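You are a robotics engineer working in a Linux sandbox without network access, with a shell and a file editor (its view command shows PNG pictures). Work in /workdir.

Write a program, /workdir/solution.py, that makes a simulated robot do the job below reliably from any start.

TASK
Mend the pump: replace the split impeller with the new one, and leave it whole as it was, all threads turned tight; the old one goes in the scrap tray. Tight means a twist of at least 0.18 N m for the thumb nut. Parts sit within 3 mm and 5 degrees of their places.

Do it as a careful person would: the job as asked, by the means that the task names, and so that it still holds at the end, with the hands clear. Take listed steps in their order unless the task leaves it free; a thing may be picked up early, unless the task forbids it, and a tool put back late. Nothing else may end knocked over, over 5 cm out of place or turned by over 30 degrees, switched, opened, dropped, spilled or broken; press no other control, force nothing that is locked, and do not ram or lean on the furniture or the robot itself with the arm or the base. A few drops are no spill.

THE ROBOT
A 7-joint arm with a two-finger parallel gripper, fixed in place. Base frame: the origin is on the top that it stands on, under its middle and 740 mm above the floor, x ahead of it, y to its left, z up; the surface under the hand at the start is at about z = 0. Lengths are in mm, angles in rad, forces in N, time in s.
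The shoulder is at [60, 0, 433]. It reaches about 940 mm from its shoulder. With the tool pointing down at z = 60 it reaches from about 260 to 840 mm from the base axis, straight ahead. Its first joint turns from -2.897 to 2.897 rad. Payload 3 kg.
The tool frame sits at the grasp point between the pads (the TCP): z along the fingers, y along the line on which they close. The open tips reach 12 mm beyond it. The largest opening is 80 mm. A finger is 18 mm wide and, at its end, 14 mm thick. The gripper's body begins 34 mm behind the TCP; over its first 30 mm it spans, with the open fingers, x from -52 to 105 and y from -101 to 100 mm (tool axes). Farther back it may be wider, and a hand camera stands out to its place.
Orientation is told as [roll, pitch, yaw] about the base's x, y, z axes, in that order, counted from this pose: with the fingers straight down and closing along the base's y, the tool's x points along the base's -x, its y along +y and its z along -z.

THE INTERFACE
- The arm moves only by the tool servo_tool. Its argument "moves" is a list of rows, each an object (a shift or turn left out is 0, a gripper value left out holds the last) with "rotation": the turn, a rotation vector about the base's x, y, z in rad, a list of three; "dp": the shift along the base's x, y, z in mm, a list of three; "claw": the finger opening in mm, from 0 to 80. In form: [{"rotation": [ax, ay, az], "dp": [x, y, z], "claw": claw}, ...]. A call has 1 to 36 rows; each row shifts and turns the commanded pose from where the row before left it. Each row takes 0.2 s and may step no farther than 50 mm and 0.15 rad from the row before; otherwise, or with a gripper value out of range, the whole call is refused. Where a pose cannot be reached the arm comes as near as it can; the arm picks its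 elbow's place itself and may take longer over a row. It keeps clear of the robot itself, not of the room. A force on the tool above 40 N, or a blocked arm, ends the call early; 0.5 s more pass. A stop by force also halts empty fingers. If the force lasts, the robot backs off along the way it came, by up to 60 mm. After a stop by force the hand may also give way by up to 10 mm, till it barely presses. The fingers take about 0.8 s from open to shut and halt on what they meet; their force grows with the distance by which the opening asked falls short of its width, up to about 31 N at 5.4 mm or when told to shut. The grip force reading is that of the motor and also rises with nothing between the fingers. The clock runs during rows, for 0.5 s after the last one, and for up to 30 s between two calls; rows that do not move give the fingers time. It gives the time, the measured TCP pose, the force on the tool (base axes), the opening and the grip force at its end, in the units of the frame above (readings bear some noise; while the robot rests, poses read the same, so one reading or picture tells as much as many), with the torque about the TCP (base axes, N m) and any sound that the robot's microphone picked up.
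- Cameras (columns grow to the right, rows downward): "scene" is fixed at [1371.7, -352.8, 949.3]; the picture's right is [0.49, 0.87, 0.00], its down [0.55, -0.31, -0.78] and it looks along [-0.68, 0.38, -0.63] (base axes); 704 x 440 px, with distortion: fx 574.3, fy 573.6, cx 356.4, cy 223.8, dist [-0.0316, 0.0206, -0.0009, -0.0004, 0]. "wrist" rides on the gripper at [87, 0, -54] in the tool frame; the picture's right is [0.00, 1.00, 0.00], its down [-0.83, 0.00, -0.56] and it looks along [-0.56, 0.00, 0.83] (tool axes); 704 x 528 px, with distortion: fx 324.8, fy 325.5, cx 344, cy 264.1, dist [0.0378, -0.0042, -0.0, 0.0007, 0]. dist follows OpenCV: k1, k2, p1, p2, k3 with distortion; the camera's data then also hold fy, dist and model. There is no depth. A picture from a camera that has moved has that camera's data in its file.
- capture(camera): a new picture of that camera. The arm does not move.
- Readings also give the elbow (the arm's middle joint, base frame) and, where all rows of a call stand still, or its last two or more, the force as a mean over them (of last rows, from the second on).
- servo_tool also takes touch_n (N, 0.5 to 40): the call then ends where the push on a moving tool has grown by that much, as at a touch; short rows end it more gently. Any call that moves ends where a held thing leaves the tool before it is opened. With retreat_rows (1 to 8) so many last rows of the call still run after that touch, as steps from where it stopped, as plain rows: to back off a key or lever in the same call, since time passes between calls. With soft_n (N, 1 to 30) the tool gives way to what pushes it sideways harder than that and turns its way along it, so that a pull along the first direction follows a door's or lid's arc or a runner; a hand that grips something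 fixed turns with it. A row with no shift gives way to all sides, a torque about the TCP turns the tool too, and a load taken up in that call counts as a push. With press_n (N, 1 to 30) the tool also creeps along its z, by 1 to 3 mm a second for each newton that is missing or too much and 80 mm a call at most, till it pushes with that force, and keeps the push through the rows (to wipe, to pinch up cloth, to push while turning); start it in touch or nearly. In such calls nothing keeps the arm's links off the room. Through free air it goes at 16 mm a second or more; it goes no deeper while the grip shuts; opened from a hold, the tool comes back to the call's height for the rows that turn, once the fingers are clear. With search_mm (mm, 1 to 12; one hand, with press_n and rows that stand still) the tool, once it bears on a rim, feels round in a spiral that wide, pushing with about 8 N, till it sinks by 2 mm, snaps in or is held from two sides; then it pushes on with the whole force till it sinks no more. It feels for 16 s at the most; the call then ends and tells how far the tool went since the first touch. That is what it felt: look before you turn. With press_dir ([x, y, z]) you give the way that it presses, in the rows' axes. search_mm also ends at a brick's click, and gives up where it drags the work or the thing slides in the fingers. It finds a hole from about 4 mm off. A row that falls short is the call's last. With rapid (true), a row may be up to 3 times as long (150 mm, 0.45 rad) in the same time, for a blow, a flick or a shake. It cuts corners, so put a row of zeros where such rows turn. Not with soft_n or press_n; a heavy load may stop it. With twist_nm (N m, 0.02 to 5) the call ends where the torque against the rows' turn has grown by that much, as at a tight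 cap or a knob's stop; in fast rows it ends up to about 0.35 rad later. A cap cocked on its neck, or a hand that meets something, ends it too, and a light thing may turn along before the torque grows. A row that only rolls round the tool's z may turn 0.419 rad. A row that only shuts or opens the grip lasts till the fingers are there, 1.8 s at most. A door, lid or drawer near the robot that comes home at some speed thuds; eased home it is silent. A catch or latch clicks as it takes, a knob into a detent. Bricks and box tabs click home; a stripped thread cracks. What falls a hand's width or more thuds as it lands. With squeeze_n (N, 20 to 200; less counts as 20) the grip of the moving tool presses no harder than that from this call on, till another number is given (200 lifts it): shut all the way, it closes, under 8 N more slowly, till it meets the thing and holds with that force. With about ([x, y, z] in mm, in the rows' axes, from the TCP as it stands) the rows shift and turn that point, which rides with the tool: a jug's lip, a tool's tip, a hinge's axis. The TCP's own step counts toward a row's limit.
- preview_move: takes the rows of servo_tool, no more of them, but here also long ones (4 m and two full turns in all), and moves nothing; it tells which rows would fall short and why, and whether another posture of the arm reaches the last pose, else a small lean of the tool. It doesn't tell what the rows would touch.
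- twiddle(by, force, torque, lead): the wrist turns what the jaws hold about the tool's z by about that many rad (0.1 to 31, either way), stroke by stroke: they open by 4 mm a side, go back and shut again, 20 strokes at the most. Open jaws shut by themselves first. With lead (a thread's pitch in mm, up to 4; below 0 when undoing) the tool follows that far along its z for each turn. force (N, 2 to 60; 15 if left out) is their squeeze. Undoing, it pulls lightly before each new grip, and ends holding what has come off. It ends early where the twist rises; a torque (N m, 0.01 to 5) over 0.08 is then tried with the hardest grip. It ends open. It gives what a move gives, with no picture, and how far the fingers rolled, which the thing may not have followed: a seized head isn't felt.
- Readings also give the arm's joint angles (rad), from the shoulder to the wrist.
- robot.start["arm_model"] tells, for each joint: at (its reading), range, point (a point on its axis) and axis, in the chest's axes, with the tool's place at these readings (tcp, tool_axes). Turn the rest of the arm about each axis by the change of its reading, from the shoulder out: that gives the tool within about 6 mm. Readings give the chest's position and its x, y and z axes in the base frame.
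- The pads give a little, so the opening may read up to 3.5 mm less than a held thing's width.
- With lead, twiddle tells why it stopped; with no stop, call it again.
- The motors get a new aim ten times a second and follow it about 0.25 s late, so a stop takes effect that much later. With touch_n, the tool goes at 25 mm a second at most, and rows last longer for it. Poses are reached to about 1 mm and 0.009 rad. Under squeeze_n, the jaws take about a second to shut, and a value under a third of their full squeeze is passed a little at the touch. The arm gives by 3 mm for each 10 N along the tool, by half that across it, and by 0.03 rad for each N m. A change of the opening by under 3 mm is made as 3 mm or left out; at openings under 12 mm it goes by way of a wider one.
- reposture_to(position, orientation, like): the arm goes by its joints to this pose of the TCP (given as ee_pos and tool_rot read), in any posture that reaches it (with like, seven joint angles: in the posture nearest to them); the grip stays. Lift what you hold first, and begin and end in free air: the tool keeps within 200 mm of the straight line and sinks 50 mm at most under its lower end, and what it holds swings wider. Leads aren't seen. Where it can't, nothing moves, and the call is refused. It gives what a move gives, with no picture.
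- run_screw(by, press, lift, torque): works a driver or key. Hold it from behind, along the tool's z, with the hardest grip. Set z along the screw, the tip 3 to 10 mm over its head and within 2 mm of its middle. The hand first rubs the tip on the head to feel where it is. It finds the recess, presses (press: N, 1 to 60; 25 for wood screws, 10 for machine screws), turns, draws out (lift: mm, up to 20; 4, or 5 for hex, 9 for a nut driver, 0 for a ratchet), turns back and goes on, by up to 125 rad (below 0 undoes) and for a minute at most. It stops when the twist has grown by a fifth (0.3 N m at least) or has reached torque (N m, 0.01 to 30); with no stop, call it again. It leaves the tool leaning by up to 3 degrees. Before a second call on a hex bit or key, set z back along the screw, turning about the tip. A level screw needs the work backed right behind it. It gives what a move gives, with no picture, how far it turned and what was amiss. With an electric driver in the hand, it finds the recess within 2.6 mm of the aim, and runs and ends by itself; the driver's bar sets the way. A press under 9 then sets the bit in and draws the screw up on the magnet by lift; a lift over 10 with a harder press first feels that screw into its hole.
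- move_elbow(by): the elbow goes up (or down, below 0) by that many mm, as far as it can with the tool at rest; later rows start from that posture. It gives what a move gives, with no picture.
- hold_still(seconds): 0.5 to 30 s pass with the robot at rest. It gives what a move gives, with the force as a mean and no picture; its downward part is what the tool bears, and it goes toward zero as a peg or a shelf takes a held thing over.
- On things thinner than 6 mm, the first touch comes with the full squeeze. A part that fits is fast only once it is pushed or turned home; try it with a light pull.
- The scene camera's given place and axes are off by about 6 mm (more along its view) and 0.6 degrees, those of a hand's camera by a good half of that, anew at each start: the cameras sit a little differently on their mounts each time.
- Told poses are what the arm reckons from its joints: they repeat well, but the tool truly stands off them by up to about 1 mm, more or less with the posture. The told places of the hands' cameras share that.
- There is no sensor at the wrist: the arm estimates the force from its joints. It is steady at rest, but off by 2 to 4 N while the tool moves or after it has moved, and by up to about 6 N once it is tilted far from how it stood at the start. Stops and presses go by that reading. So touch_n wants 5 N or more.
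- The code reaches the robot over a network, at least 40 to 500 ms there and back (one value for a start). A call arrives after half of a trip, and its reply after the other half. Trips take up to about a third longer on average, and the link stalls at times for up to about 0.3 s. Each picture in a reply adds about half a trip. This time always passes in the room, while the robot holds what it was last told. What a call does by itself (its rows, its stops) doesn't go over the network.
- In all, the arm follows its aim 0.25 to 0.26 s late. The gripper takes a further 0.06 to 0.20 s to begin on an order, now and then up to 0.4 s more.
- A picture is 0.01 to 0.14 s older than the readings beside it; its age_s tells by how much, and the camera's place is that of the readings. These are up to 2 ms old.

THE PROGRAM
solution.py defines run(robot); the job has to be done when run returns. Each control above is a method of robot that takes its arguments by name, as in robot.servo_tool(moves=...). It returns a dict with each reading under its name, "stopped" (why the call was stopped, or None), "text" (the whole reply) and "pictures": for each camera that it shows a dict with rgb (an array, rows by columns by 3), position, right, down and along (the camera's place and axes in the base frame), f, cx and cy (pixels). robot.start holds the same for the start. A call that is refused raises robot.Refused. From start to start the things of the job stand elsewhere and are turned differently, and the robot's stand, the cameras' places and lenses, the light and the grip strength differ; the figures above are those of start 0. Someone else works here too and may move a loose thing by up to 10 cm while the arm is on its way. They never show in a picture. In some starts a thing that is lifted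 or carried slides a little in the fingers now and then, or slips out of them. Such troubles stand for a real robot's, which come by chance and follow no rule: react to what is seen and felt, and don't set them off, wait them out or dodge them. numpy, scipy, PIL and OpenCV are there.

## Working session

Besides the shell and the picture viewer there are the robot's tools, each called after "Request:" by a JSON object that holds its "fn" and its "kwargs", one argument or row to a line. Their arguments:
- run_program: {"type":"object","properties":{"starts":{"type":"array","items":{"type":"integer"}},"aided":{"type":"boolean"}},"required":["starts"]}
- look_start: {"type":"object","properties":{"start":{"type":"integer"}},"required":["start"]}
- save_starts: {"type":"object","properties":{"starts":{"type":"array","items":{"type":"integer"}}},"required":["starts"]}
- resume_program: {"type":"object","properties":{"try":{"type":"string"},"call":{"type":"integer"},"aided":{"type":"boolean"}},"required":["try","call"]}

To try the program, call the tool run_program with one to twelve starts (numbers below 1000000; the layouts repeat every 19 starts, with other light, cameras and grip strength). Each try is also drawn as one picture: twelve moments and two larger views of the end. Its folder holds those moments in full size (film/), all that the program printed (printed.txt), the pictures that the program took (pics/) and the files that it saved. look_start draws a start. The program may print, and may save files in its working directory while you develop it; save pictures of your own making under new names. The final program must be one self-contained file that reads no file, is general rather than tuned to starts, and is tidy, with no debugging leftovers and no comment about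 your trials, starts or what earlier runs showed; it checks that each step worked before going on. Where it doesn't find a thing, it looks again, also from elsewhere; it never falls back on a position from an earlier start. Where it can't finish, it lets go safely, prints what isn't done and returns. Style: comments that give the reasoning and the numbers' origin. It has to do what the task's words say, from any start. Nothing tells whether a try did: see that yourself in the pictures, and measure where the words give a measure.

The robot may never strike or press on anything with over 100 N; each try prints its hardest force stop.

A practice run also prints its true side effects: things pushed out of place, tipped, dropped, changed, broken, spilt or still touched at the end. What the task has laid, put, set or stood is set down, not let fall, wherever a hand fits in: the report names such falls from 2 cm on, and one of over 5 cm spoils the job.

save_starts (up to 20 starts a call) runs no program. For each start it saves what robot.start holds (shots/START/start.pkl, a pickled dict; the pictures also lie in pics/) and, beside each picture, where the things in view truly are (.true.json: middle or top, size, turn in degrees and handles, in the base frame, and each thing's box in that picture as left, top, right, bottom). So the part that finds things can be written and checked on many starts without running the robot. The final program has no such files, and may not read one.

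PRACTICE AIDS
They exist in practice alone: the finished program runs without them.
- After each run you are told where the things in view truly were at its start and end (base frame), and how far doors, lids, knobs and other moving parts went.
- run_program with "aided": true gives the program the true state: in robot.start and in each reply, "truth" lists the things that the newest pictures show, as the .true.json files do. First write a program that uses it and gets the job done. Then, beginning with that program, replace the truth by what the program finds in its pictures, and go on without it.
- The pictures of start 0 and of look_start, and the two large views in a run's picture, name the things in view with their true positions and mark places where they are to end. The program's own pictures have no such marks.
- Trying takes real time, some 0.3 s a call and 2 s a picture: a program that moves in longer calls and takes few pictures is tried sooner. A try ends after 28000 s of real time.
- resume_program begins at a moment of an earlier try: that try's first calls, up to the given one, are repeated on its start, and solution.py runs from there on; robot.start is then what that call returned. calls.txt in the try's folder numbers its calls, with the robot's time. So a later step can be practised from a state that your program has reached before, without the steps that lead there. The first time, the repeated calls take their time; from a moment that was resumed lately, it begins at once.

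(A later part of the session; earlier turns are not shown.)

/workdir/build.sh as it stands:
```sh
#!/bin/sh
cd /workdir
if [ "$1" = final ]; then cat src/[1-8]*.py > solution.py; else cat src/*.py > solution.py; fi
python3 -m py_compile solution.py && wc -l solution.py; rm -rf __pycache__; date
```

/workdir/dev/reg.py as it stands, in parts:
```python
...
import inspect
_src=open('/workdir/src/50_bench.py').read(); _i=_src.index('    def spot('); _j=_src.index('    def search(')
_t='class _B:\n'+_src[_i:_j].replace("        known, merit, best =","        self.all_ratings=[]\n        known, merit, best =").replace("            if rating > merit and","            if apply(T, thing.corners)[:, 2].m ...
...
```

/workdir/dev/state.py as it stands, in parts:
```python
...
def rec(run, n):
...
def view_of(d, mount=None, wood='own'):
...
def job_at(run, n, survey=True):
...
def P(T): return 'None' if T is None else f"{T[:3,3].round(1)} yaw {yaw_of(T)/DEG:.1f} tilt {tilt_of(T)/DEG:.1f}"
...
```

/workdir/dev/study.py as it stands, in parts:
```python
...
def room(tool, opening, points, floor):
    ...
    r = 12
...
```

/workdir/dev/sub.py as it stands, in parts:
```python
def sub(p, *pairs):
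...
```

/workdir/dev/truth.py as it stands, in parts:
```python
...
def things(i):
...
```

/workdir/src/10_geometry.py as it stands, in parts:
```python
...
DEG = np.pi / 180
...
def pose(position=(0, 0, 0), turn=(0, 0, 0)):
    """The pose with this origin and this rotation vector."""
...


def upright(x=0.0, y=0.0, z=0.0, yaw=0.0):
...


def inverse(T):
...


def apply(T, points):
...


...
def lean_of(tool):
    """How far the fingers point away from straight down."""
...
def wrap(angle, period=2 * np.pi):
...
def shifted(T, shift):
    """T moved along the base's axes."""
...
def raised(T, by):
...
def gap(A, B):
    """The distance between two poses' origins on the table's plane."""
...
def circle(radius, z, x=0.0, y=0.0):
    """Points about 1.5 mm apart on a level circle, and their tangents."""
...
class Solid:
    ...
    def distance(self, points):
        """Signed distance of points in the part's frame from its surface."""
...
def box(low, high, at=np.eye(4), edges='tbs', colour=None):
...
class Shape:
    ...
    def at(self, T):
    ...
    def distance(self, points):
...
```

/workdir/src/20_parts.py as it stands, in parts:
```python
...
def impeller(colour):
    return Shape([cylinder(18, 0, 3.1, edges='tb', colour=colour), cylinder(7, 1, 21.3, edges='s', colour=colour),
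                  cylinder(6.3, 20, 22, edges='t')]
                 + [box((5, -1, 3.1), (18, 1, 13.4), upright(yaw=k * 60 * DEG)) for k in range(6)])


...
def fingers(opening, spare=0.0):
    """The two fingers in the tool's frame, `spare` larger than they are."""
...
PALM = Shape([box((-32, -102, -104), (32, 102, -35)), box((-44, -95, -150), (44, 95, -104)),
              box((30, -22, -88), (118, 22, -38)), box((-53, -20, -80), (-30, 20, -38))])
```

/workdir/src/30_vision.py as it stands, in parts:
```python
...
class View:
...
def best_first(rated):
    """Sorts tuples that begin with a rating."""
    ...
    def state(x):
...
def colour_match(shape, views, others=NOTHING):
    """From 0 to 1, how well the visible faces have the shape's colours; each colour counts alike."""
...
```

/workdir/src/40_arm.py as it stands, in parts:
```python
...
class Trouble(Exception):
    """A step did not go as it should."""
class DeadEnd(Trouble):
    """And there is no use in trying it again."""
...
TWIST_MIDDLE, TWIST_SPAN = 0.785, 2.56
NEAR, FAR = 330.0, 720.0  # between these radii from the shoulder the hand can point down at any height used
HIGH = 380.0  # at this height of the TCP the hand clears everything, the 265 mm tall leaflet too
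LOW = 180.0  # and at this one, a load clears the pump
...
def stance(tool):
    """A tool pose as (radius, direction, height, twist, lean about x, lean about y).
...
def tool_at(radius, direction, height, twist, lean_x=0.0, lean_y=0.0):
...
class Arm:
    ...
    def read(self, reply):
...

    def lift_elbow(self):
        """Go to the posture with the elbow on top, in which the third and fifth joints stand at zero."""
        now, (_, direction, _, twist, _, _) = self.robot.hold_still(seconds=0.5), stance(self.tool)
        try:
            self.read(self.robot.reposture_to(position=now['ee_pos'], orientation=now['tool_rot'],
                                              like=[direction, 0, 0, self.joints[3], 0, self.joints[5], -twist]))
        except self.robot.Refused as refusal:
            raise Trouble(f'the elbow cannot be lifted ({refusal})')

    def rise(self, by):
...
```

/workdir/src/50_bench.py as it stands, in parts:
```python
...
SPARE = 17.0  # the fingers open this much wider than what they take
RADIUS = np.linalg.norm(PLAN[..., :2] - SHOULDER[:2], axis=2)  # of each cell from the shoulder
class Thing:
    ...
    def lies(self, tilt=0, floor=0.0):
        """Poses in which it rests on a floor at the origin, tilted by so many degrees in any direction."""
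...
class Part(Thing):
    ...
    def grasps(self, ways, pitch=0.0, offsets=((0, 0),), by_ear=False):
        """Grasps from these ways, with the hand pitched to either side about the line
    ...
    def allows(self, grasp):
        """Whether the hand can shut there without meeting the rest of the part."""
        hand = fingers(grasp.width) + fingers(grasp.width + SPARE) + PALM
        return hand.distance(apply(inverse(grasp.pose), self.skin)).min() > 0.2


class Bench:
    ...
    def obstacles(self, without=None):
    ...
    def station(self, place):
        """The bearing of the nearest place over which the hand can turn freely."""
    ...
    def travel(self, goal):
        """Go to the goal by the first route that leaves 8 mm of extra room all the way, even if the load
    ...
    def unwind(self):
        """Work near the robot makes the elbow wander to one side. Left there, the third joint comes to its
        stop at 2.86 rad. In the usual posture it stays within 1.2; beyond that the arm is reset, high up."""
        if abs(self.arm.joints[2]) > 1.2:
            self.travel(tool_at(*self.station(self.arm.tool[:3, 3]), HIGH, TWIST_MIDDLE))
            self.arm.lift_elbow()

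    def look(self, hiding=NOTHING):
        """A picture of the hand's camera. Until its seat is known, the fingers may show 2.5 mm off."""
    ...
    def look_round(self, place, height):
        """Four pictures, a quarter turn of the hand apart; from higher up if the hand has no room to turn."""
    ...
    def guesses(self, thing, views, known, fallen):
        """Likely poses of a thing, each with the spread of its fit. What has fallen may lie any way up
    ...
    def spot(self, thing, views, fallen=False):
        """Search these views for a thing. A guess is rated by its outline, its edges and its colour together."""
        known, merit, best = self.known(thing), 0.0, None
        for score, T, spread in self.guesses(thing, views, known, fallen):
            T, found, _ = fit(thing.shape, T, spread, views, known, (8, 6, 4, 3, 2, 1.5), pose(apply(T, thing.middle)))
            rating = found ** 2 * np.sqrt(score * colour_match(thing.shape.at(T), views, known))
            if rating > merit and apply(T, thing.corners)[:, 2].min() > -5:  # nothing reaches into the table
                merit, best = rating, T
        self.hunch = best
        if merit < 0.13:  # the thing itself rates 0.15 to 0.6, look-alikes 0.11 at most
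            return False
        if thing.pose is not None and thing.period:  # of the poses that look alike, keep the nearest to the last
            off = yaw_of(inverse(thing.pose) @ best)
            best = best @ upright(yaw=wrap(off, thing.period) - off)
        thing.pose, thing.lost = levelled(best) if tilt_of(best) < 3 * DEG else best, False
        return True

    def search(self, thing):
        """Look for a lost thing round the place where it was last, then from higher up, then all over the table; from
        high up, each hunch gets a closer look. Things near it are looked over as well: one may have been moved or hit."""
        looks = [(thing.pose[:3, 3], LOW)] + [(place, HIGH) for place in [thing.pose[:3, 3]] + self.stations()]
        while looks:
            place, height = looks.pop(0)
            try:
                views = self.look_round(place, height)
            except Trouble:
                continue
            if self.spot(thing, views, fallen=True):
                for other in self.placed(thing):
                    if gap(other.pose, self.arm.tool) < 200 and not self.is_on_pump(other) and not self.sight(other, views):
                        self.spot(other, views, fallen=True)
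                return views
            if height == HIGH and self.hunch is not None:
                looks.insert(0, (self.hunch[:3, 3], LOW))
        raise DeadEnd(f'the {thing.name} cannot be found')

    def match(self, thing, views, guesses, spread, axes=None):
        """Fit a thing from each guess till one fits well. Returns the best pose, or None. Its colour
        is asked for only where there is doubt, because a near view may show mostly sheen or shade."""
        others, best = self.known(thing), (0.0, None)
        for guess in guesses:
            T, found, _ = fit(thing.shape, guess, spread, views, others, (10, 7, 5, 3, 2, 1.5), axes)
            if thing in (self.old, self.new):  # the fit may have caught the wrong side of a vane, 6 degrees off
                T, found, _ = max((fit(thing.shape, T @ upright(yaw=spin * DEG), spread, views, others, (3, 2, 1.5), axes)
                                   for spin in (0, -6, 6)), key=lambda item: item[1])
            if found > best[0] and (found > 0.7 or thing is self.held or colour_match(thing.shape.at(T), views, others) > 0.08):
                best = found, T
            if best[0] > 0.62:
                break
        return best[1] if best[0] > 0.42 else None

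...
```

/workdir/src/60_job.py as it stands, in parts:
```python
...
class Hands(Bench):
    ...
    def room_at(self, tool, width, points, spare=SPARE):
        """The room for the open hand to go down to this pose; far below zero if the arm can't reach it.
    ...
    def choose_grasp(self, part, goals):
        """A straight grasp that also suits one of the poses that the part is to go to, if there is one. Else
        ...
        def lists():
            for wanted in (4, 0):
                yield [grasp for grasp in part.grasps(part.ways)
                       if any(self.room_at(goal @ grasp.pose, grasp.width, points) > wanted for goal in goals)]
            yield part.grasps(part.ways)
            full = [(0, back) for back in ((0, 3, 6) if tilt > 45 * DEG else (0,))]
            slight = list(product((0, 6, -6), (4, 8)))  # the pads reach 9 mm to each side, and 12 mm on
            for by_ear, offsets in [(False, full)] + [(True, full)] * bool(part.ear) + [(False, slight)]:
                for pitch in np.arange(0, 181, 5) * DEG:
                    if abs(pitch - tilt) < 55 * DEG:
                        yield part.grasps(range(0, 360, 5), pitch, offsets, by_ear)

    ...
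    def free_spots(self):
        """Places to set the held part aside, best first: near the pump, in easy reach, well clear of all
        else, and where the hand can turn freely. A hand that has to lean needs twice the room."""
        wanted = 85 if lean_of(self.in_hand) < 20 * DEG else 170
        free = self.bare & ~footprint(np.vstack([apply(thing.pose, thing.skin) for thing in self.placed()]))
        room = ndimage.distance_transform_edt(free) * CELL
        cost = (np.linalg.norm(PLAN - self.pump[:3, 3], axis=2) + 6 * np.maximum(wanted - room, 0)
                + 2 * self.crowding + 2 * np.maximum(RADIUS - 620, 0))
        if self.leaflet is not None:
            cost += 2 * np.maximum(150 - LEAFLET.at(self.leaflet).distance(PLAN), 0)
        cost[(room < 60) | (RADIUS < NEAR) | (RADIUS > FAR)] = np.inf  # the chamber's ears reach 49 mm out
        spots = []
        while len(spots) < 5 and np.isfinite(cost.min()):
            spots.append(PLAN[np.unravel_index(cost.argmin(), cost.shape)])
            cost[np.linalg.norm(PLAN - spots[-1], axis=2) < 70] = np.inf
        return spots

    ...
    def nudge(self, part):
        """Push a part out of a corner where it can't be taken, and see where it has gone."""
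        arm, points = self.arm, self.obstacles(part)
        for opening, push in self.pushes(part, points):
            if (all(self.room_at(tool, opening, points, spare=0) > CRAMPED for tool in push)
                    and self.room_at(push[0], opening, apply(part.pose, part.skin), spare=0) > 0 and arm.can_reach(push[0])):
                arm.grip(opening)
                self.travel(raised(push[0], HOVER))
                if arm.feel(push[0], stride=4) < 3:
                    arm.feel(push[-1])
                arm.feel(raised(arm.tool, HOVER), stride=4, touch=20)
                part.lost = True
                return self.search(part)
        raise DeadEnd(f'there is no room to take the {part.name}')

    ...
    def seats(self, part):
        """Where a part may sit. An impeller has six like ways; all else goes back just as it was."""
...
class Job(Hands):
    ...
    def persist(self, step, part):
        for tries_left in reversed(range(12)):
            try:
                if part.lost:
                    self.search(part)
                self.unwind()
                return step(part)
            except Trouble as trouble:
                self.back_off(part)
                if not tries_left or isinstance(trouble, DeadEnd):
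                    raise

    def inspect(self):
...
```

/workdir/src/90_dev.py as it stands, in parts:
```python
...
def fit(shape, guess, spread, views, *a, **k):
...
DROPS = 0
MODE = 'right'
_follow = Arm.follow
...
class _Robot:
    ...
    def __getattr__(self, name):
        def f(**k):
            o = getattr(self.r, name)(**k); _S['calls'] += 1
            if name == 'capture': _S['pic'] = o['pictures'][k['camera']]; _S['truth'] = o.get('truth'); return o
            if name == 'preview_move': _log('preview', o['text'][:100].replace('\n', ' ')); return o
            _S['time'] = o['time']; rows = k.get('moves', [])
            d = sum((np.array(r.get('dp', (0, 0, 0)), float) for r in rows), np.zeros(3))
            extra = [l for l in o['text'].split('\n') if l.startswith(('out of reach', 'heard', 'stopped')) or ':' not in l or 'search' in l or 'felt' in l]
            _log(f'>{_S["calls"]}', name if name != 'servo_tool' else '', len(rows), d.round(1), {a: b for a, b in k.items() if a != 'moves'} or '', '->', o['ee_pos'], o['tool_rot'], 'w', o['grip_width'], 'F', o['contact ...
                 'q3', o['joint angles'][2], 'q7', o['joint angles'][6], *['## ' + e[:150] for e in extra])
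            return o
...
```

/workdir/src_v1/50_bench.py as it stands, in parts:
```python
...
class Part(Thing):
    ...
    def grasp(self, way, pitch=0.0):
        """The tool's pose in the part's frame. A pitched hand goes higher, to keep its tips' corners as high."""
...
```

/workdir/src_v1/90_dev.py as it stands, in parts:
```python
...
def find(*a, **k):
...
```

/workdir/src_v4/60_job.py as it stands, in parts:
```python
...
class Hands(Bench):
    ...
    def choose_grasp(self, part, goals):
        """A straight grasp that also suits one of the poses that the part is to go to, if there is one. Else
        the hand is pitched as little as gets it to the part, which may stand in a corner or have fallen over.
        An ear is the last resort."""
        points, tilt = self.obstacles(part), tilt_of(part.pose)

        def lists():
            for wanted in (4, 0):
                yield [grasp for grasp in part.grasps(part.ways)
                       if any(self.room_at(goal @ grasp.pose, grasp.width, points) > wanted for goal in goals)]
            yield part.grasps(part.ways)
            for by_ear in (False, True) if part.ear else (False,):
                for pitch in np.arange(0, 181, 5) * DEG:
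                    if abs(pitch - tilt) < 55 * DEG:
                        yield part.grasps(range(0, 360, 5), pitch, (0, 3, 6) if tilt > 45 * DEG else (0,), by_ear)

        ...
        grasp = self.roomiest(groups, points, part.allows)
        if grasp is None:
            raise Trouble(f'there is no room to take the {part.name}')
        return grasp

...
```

```bash
cd /workdir; cp -r src src_v5; cat > dev/e1.py <<'E'
exec(open('/workdir/dev/sub.py').read())
sub('src/20_parts.py', ("""                 + [box((5, -1, 3.1), (18, 1, 13.4), upright(yaw=k * 60 * DEG)) for k in range(6)])
""", """                 + [box((5, -1, 3.1), (18, 1, 13.4), upright(yaw=k * 60 * DEG)) for k in range(6)], [circle(3.3, 0)])
"""))
sub('src/40_arm.py', ('''    def lift_elbow(self):
        """Go to the posture with the elbow on top, in which the third and fifth joints stand at zero."""
        now, (_, direction, _, twist, _, _) = self.robot.hold_still(seconds=0.5), stance(self.tool)
        try:
            self.read(self.robot.reposture_to(position=now['ee_pos'], orientation=now['tool_rot'],
                                              like=[direction, 0, 0, self.joints[3], 0, self.joints[5], -twist]))
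        except self.robot.Refused as refusal:
            raise Trouble(f'the elbow cannot be lifted ({refusal})')
''', '''    def reset_posture(self, tool):
        """Go to a pose with the fingers down, in the posture of the start: the elbow on top, the wrist under it."""
        _, direction, _, twist, _, _ = stance(tool)
        try:
            self.read(self.robot.reposture_to(position=list(tool[:3, 3]), orientation=[0, 0, wrap(direction + twist)],
                                              like=[direction, 0, 0, 2.5, 0, 1, -twist]))
        except self.robot.Refused as refusal:
            raise Trouble(f'the posture cannot be reset ({refusal})')
'''))
sub('src/50_bench.py', ('''        """Whether the hand can shut there without meeting the rest of the part."""
        hand = fingers(grasp.width) + fingers(grasp.width + SPARE) + PALM
        return hand.distance(apply(inverse(grasp.pose), self.skin)).min() > 0.2
''', '''        """Whether the hand can shut there without meeting the rest of the part, and gets 3 mm of it under the pads."""
        hand, skin = fingers(grasp.width) + fingers(grasp.width + SPARE) + PALM, apply(inverse(grasp.pose), self.skin)
        return hand.distance(skin).min() > 0.2 and fingers(grasp.width - 14).distance(skin).min() < -3.5
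'''), ('''        """Work near the robot makes the elbow wander to one side. Left there, the third joint comes to its
        stop at 2.86 rad. In the usual posture it stays within 1.2; beyond that the arm is reset, high up."""
        if abs(self.arm.joints[2]) > 1.2:
            self.travel(tool_at(*self.station(self.arm.tool[:3, 3]), HIGH, TWIST_MIDDLE))
            self.arm.lift_elbow()
''', '''        """The elbow wanders to one side as the arm works, and leaning the hand may turn the wrist over.
        Either ends with a joint at its stop. So once the third or the fifth joint has left its usual range, the
        posture is reset: high up, or from as high as the arm still gets, if that is above the pump."""
        if abs(self.arm.joints[2]) > 1.2 or abs(self.arm.joints[4]) > 1.4:
            top = tool_at(*self.station(self.arm.tool[:3, 3]), HIGH, TWIST_MIDDLE)
            try:
                self.travel(top)
            except Trouble:
                if self.arm.tool[2, 3] < LOW - 20:
                    raise
            self.arm.reset_posture(top)
'''), ('''        known, merit, best = self.known(thing), 0.0, None
        for score, T, spread in self.guesses(thing, views, known, fallen):
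            T, found, _ = fit(thing.shape, T, spread, views, known, (8, 6, 4, 3, 2, 1.5), pose(apply(T, thing.middle)))
            rating = found ** 2 * np.sqrt(score * colour_match(thing.shape.at(T), views, known))
            if rating > merit and apply(T, thing.corners)[:, 2].min() > -5:  # nothing reaches into the table
                merit, best = rating, T
        self.hunch = best
        if merit < 0.13:  # the thing itself rates 0.15 to 0.6, look-alikes 0.11 at most
            return False
''', '''        def rated(guesses):
            for score, T, spread in guesses:
                T, found, _ = fit(thing.shape, T, spread, views, known, (8, 6, 4, 3, 2, 1.5), pose(apply(T, thing.middle)))
                depth = -apply(T, thing.corners)[:, 2].min()
                if depth < 5:  # nothing reaches into the table
                    colour = colour_match(thing.shape.at(T), views, known)
                    yield found ** 2 * np.sqrt(score * colour), score, raised(T, max(depth, 0))

        known = self.known(thing)
        finds = best_first(rated(self.guesses(thing, views, known, fallen)))
        # A half-hidden outline tells where a small thing is, but not how it lies: then every way is tried there.
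        doubts = [find for find in finds if fallen and thing.radius < 20 and finds[0][0] < 0.25 and find[0] > 0.04]
        for _, score, T in doubts[:1] + [find for find in doubts if gap(find[2], doubts[0][2]) > 40][:1]:
            finds += rated((score, shifted(lie, apply(T, thing.middle) - apply(lie, thing.middle)), (4, 4, 4, 0.2, 0.2, 0.2))
                           for tilt in (25, 80, 140) for lie in thing.lies(tilt))
        merit, _, best = max(finds, key=lambda find: find[0], default=(0, 0, None))
        self.hunch = best
        if merit < 0.13:  # the thing itself rates 0.15 to 0.6, look-alikes 0.11 at most
            return False
'''), ('''        """Look for a lost thing round the place where it was last, then from higher up, then all over the table; from
        high up, each hunch gets a closer look. Things near it are looked over as well: one may have been moved or hit."""
''', '''        """Look for a lost thing round the place where it was last, then from higher up, then all over the table. What is
        seen from high up gets a closer look. Things near it are looked over as well: one may have been moved or hit."""
'''), ('''            try:
                views = self.look_round(place, height)
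            except Trouble:
                continue
            if self.spot(thing, views, fallen=True):
''', '''            try:
                self.unwind()
                views = self.look_round(place, height)
            except Trouble:
                continue
            if self.spot(thing, views, fallen=True) and height == LOW:
'''), ('''                looks.insert(0, (self.hunch[:3, 3], LOW))
''', '''                looks.insert(0, (self.hunch[:3, 3], LOW))
            thing.lost = True
'''), ("views, others) > 0.08):", "views, others) > 0.03):"))
sub('src/60_job.py', ("slight = list(product((0, 6, -6), (4, 8)))", "slight = list(product((0, 5.5, -5.5), (0, 4, 8)))"),
 ('''A hand that has to lean needs twice the room."""
        wanted = 85 if lean_of(self.in_hand) < 20 * DEG else 170
''', '''A hand that has to lean needs twice the room, and
        keeps beyond 470 mm, inside which the forearm stands so steeply that the wrist would turn over."""
        wanted, nearest = (85, NEAR) if lean_of(self.in_hand) < 20 * DEG else (170, 470)
'''), ("2 * self.crowding + 2 * np.maximum(RADIUS - 620, 0))", "2 * self.crowding + 3 * np.abs(RADIUS - RADIUS.clip(nearest, 620)))"),
 ("raise DeadEnd(f'there is no room to take the {part.name}')", "raise Trouble(f'there is no room to take the {part.name}')"))
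sub('src/90_dev.py', ("'q3', o['joint angles'][2], 'q7'", "'q3', o['joint angles'][2], 'q5', o['joint angles'][4], 'q7'"))
E
python3 dev/e1.py && ./build.sh; cat dev/load.py; cat dev/reg.py; cat > dev/t2.py <<'E'
exec(open('/workdir/dev/state.py').read())
import time
run='037_start210'
job = job_at(run, 42); part = job.new
for k in (31, 39, 51):
    views = [view_of(rec(run, k)) for k in range(k, k+4)]
    t=time.time(); r = job.spot(part, views, True); print(k, r, P(job.hunch), time.time()-t); part.lost=True
job = job_at('037_start200', 37); part = job.new
job.arm.can_reach = lambda t: True
g = job.choose_grasp(part, job.seats(part)); print(g and P(g.pose), g and job.room_at(part.pose@g.pose, 14, job.obstacles(part)))
for p in job.things[:6]:
    print(p.name, [(int(pitch), sum(p.allows(g) for g in p.grasps(p.ways, pitch*DEG, [off]))) for pitch in (0,30,60,90,120,150,180) for off in [(0,0)]], [sum(p.allows(g) for g in p.grasps(p.ways, 0, [off])) for off in product((0,5.5),(0,4,8))])
E
python3 dev/t2.py
```

```text
1833 solution.py
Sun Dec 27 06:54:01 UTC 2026
import sys,glob,pickle,json,time
sys.path.insert(0,'/workdir/dev')
for _f in sorted(glob.glob('/workdir/src/[1-8]*.py')): exec(compile(open(_f).read(),_f,'exec'))
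from truth import things
np.set_printoptions(precision=2,suppress=True,linewidth=200)
def tool_of(r): return pose(r['ee_pos'],Rotation.from_euler('xyz',r['tool_rot']).as_rotvec())@FINGERS_DOWN
def true_pose(t): return upright(*t['centre'][:2],yaw=t['yaw']*DEG)
def survey_files(): return sorted(glob.glob('/workdir/runs/01[456]_start*/survey.pkl'),key=lambda f:int(f.split('start')[1].split('/')[0])%19)
def load_survey(f,mount=np.eye(4)):
    d=pickle.load(open(f,'rb')); n=int(f.split('start')[1].split('/')[0]); T={}
    for l in d['log']:
        for t in l['truth']:
            if 'centre' in t: T[t['name']]=t
    return n,d,[View(l['pic'],fingers(l['w'],2.5).at(l['tool']),mount) for l in d['log']],T
"""Regression of spot() over the logged searches."""
import os; os.environ['OMP_NUM_THREADS']=os.environ['OPENBLAS_NUM_THREADS']='1'
exec(open('/workdir/dev/state.py').read())
import re, multiprocessing
cv2.setNumThreads(1)
import inspect
_src=open('/workdir/src/50_bench.py').read(); _i=_src.index('    def spot('); _j=_src.index('    def search(')
_t='class _B:\n'+_src[_i:_j].replace("        known, merit, best =","        self.all_ratings=[]\n        known, merit, best =").replace("            if rating > merit and","            if apply(T, thing.corners)[:, 2].min() > -5: self.all_ratings.append((rating, apply(T, thing.middle)))\n            if rating > merit and").replace("        if merit < ","        self.ratings=[merit]\n        if merit < ")
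exec(_t); Bench.spot=_B.spot
def cases(run):
    out=[]; n=0; seen={}
    for l in open(f'/workdir/runs/{run}/log.txt'):
        m=re.match(r' *LOOK (\d+)',l)
        if m: n=int(m.group(1))
        m=re.match(r' *SPOT (.*) views (\d+) fallen (\w+) -> (\w+)(.*)',l)
        if m and '| T' in l:
            key=(m.group(1),re.sub(r'\d\.0','',l[l.index('| T'):].split(']')[0]))
            seen[key]=seen.get(key,0)+1
            if seen[key]<=2: out.append((run,n,m.group(1),int(m.group(2)),m.group(3)=='True',m.group(4)=='True'))
    return out
def one(c):
    run,n,name,k,fallen,was=c
    try:
        job=job_at(run,max(n,9))
        if k==8: job.map_table(job.views); views=job.views; thing=[t for t in job.things if t.name==name][0]; job.new.lost=True; thing.lost=True; thing.pose=None
        else:
            views=[view_of(rec(run,j)) for j in range(n-k+1,n+1)]
            cand=[t for t in job.things if t.name==name]; thing=max(cand,key=lambda t:(t.lost,-gap(t.pose,job.arm.tool)))
        T=[x for j in range(n-k+1,n+1) for x in rec(run,j)['truth'] if x['name']==name and 'centre' in x]
        t=time.process_time(); ok=job.spot(thing,views,fallen); t=time.process_time()-t
        r=getattr(job,'ratings',[0])+[max([a for a,m in job.all_ratings if min(np.linalg.norm(m-x['centre']) for x in T)>25],default=0)]
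        if not ok: return c,f'MISS {np.round(r,2)} was {was}',t,r
        mid=apply(thing.pose,thing.shape.corners()); mid=(mid.min(0)+mid.max(0))/2
        x=min(T,key=lambda x:np.linalg.norm(mid-x['centre'])); e=np.linalg.norm(mid-x['centre']); dt=tilt_of(thing.pose)/DEG-x.get('tilt',0)
        return c,f"{'ok  ' if e<5 and abs(dt)<6 else 'BAD '} e {e:.1f} tilt {x.get('tilt')} dt {dt:.0f} r {np.round(r,2)} cpu {t:.0f}",t,r
    except Exception as e:
        import traceback; return c,'ERR '+traceback.format_exc()[-300:],0,[0]
if __name__=='__main__':
    runs=sorted(os.path.basename(d) for p in sys.argv[2:] for d in glob.glob(f'/workdir/runs/{p}*') if os.path.exists(d+'/v009.pkl'))
    cs=[c for r in runs for c in cases(r) if sys.argv[1]=='all' or (sys.argv[1]=='fallen')==(c[3]!=8)]
    with multiprocessing.Pool(os.cpu_count()) as p: res=p.map(one,cs,1)
    good={}
    for c,s,t,r in res:
        if c[3]==8 and s.startswith('ok'): good.setdefault(c[2],[]).append(r)
        else: print(c[0][:3],c[0][9:],*c[1:4],s)
    for k,v in good.items(): v=np.array(v); print(k,len(v),np.sort(v[:,0]).round(2)[:6],np.median(v[:,0]).round(2),'alike',np.sort(v[:,1]).round(2)[-6:])
31 True [333.5 561.6  21.1] yaw -172.0 tilt 134.7 45.81067371368408
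39 True [333.7 561.9  20.8] yaw -94.5 tilt 135.5 57.355000019073486
51 True [184.1 597.3  61.7] yaw 19.6 tilt 31.5 18.539604663848877
[-1.9 -5.1 27.1] yaw -110.0 tilt 170.0 -0.5405319745934776
thumb nut [(0, np.int64(12)), (30, np.int64(24)), (60, np.int64(24)), (90, np.int64(24)), (120, np.int64(24)), (150, np.int64(24)), (180, np.int64(24))] [np.int64(12), np.int64(12), np.int64(12), np.int64(12), np.int64(12), np.int64(12)]
thumb nut [(0, np.int64(12)), (30, np.int64(24)), (60, np.int64(24)), (90, np.int64(24)), (120, np.int64(24)), (150, np.int64(24)), (180, np.int64(24))] [np.int64(12), np.int64(12), np.int64(12), np.int64(12), np.int64(12), np.int64(12)]
inlet cover [(0, np.int64(6)), (30, np.int64(12)), (60, np.int64(12)), (90, np.int64(0)), (120, np.int64(0)), (150, np.int64(12)), (180, np.int64(12))] [np.int64(6), np.int64(6), np.int64(6), np.int64(6), np.int64(6), np.int64(6)]
pump chamber [(0, np.int64(4)), (30, np.int64(8)), (60, np.int64(0)), (90, np.int64(0)), (120, np.int64(0)), (150, np.int64(8)), (180, np.int64(8))] [np.int64(4), np.int64(4), np.int64(4), np.int64(4), np.int64(4), np.int64(4)]
split impeller [(0, np.int64(12)), (30, np.int64(24)), (60, np.int64(24)), (90, np.int64(24)), (120, np.int64(24)), (150, np.int64(24)), (180, np.int64(24))] [np.int64(12), np.int64(0), np.int64(0), np.int64(12), np.int64(0), np.int64(0)]
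new impeller [(0, np.int64(12)), (30, np.int64(24)), (60, np.int64(24)), (90, np.int64(24)), (120, np.int64(24)), (150, np.int64(24)), (180, np.int64(24))] [np.int64(12), np.int64(0), np.int64(0), np.int64(12), np.int64(0), np.int64(0)]
```

```bash
cd /workdir; sed -i "s/gets 3 mm of it under/gets 3.5 mm of it under/" src/50_bench.py; sed -i "s/^MODE = 'right'/MODE = ''/" src/90_dev.py; python3 dev/mkresume.py 037_start209 22 '
nut = job.nuts[0]; nut.lost = True
def hold(part):
    if job.held is part: job.park(part)
    for _ in range(4):
        job.take(part)
        if lean_of(job.in_hand) < 5 * DEG: return
        job.park(part)
    raise Trouble("no straight hold")
globals().update(job=job)
job.persist(hold, nut); job.park(nut); print("righted"); job.leave()
'
```

```text
LOOK 22 (call 158) 859743
```

Request:
{"fn": "resume_program", "kwargs": {
  "try": "037_start209",
  "call": 158,
  "aided": true
}}

```text
start 209: the program ran to its end; ended at 385 s after 49 calls; force stops 0; side effects: none; picture: runs/038_start209/film.png
truly, at the start (base frame, mm): new impeller middle [421.0, 57.0, 11.0], turned 112.0 degrees; pump chamber middle [557.0, 145.0, 83.0], turned 0.0 degrees; inlet cover middle [550.0, 145.0, 106.0], turned 0.0 degrees; thumb nut middle [578.0, 173.0, 118.0], turned 0.0 degrees; thumb nut middle [522.0, 117.0, 118.0], turned 0.0 degrees; scrap tray top [694.0, 194.0, 4.0], turned 112.0 degrees; pump leaflet middle [636.0, 464.0, 133.0], turned -2.0 degrees
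truly, at the end (base frame, mm): new impeller middle [421.0, 57.0, 11.0], turned 112.0 degrees; pump chamber middle [557.0, 145.0, 83.0], turned 0.0 degrees; inlet cover middle [550.0, 145.0, 107.0], turned 0.0 degrees; thumb nut middle [549.0, 4.0, 16.0], turned -61.0 degrees; thumb nut middle [522.0, 117.0, 118.0], turned 0.0 degrees; scrap tray top [694.0, 194.0, 4.0], turned 112.0 degrees; purple cotton reel middle [730.0, -105.0, 28.0], turned -1.0 degrees; scrap tray middle [694.0, 194.0, 15.0], turned 112.0 degrees; green cotton reel middle [370.0, -185.0, 28.0], turned -3.0 degrees
righted
```

```bash
cd /workdir; grep "^ *>\|TROUB\|choose" runs/038_start209/log.txt | sed 's/^ *//; s/ Mz [-0-9.]*//; s/{.position.*}//; s/F \[[^]]*\]//' | cut -c1-170 | head -32; python3 dev/mkresume.py 037_start200 36 '
job.pick(job.new, job.seats(job.new)); print(lean_of(job.in_hand)/DEG); job.park(job.new); print("parked"); job.leave()
'
```

```text
>1  22 [ -2.5  -1.6 312.5]  -> [310.8, 221.8, 250.9] [-0.011, -0.438, 2.096] w 33.8  q3 0.89 q5 -2.847 q7 1.196 ## out of reach, approached as far as the arm can: row 6 (
>2 reposture_to 0 [0. 0. 0.]  -> [310.3, 219.8, 380.1] [-0.001, 0.004, 1.503] w 33.8  q3 0.003 q5 -0.002 q7 -0.778
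>3  29 [   4.7    0.2 -200.1]  -> [315.0, 219.9, 179.8] [0.0, -0.005, -0.834] w 33.8  q3 0.691 q5 -0.14 q7 1.648
>5  18 [0.  0.1 0.2]  -> [315.4, 220.2, 179.9] [0.004, 0.0, 0.714] w 33.8  q3 0.808 q5 -0.136 q7 0.091
>7  18 [-0.4 -0.2  0.1]  -> [315.4, 220.0, 180.1] [-0.002, 0.003, 2.28] w 33.8  q3 0.951 q5 -0.215 q7 -1.415
>9  18 [-0.4  0.  -0.1]  -> [315.5, 220.0, 180.3] [0.0, -0.005, -2.471] w 33.8  q3 1.23 q5 -0.48 q7 -2.766
>11  29 [ -0.5   0.  199.7]  -> [315.2, 220.4, 379.5] [0.0, 0.004, 1.498] w 33.8  q3 2.506 q5 -0.476 q7 -0.403
>12 reposture_to 0 [0. 0. 0.]  -> [315.0, 220.0, 379.3] [0.002, -0.002, 1.496] w 33.8  q3 0.009 q5 0.009 q7 -0.792
choose_grasp(thumb nut) -> [-3.   0.  37.8] yaw 180.0 tilt 150.0 w 26
>14  1 [0. 0. 0.]  -> [314.9, 220.0, 379.6] [0.002, -0.002, 1.496] w 42.8  q3 0.009 q5 0.009 q7 -0.792
>15  25 [ -18.9   26.1 -315.3]  -> [295.9, 246.2, 65.3] [-0.012, 0.838, 2.108] w 42.8  q3 0.319 q5 -1.155 q7 -0.005
>17  3 [ -0.8   0.6 -15.4]  -> [295.4, 247.3, 49.5] [-0.011, 0.82, 2.117] w 42.8  q3 0.305 q5 -1.187 q7 0.014
>18  3 [-0.3 -0.5  0.4]  -> [295.0, 246.3, 49.6] [-0.01, 0.819, 2.108] w 42.8  q3 0.307 q5 -1.182 q7 0.016
>19  8 [  0.1   0.5 -29.7] {'touch_n': 12} -> [294.9, 247.1, 20.0] [-0.003, 0.813, 2.123] w 42.8  q3 0.279 q5 -1.225 q7 0.049
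>21  3 [ 0.7 -0.2  0.4]  -> [295.7, 246.9, 20.5] [-0.009, 0.801, 2.108] w 42.8  q3 0.279 q5 -1.227 q7 0.052
>22  1 [0. 0. 0.]  -> [295.7, 246.9, 20.4] [-0.009, 0.801, 2.108] w 24.6  q3 0.278 q5 -1.227 q7 0.052
>23  3 [ 0.  0. 10.] {'touch_n': 16} -> [296.1, 247.1, 30.6] [-0.009, 0.801, 2.108] w 24.6  q3 0.288 q5 -1.213 q7 0.038
choose_goal(.) -> [550. -85.   0.] yaw 0.0 tilt 0.0
>25  32 [ 250.9 -332.2   77.2]  -> [545.7, -85.1, 108.3] [-0.004, -0.522, 0.0] w 24.6  q3 0.579 q5 -2.599 q7 2.014
choose_goal(.) -> [548.6 -85.    0.7] yaw 0.0 tilt 5.0
>28  7 [  1.8   0.1 -56. ]  -> [547.4, -84.7, 52.3] [0.005, -0.519, -0.005] w 24.4  q3 0.665 q5 -2.571 q7 1.792
>29  7 [  0.1  -0.3 -15.5] {'touch_n': 12} -> [547.4, -84.4, 40.6] [0.007, -0.518, -0.005] w 24.4  q3 0.735 q5 -2.527 q7 1.625 ## stopped in row 7: the force on the tool 
>30  2 [0. 0. 1.]  -> [547.8, -84.6, 41.3] [0.007, -0.518, -0.003] w 43.5  q3 0.75 q5 -2.515 q7 1.593
>31  4 [ 0. -0. 45.]  -> [547.4, -84.6, 85.9] [0.007, -0.518, -0.005] w 43.5  q3 0.794 q5 -2.417 q7 1.574
choose_grasp(thumb nut) -> [ 0.   0.  29.5] yaw 180.0 tilt 180.0 w 26
>33  1 [0. 0. 0.]  -> [547.4, -84.6, 85.9] [0.007, -0.518, -0.005] w 43.5  q3 0.794 q5 -2.417 q7 1.574
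>34  10 [  2.    0.5 -11.4]  -> [549.1, -84.2, 75.3] [-0.004, 0.004, 0.005] w 43.5  q3 0.681 q5 -1.178 q7 0.623
>36  3 [  0.6   0.3 -15.8]  -> [549.9, -83.5, 59.2] [0.004, -0.002, 0.006] w 43.5  q3 0.644 q5 -1.208 q7 0.641
>37  8 [ -0.2  -0.4 -29.7] {'touch_n': 12} -> [550.1, -84.6, 29.7] [0.004, -0.002, -0.004] w 43.5  q3 0.593 q5 -1.271 q7 0.688
>39  3 [-0.5  0.8 -0.2]  -> [549.9, -84.2, 29.7] [-0.003, 0.002, -0.004] w 43.5  q3 0.592 q5 -1.271 q7 0.693
>40  1 [0. 0. 0.]  -> [549.8, -84.1, 29.5] [-0.003, 0.002, -0.004] w 25.0  q3 0.592 q5 -1.271 q7 0.693
>41  3 [ 0.  0. 10.] {'touch_n': 16} -> [549.7, -84.4, 39.3] [-0.003, 0.004, -0.004] w 25.0  q3 0.607 q5 -1.25 q7 0.679
LOOK 36 (call 158) 833483
```

Request:
{"fn": "resume_program", "kwargs": {
  "try": "037_start200",
  "call": 158,
  "aided": true
}}

```text
start 200: the program ran to its end; ended at 414 s after 21 calls; force stops 0; side effects: none; picture: runs/039_start200/film.png
truly, at the start (base frame, mm): new impeller middle [513.0, 268.0, 11.0], turned -40.0 degrees; pump chamber middle [507.0, 145.0, 83.0], turned 0.0 degrees; inlet cover middle [500.0, 145.0, 106.0], turned 0.0 degrees; thumb nut middle [528.0, 173.0, 118.0], turned 0.0 degrees; thumb nut middle [472.0, 117.0, 118.0], turned 0.0 degrees; scrap tray top [770.0, 21.0, 4.0], turned 162.0 degrees; green cotton reel middle [320.0, -185.0, 28.0], turned -3.0 degrees; purple cotton reel middle [680.0, -105.0, 28.0], turned -1.0 degrees
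truly, at the end (base frame, mm): new impeller middle [499.0, 4.0, 11.0], turned -20.0 degrees; pump chamber middle [507.0, 145.0, 83.0], turned 0.0 degrees; inlet cover middle [500.0, 145.0, 107.0], turned 0.0 degrees; thumb nut middle [595.0, 134.0, 12.0], turned -170.0 degrees; thumb nut middle [472.0, 117.0, 118.0], turned 0.0 degrees; scrap tray top [770.0, 21.0, 4.0], turned 162.0 degrees; purple cotton reel middle [680.0, -105.0, 28.0], turned -1.0 degrees; green cotton reel middle [320.0, -185.0, 28.0], turned -3.0 degrees; scrap tray middle [770.0, 21.0, 15.0], turned 162.0 degrees
9.571113937117653
parked
```

```bash
cd /workdir; ./build.sh; grep -n "^MODE\|^DROPS" solution.py
```

```text
1833 solution.py
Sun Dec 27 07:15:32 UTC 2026
1775:DROPS = 0
1776:MODE = ''
```

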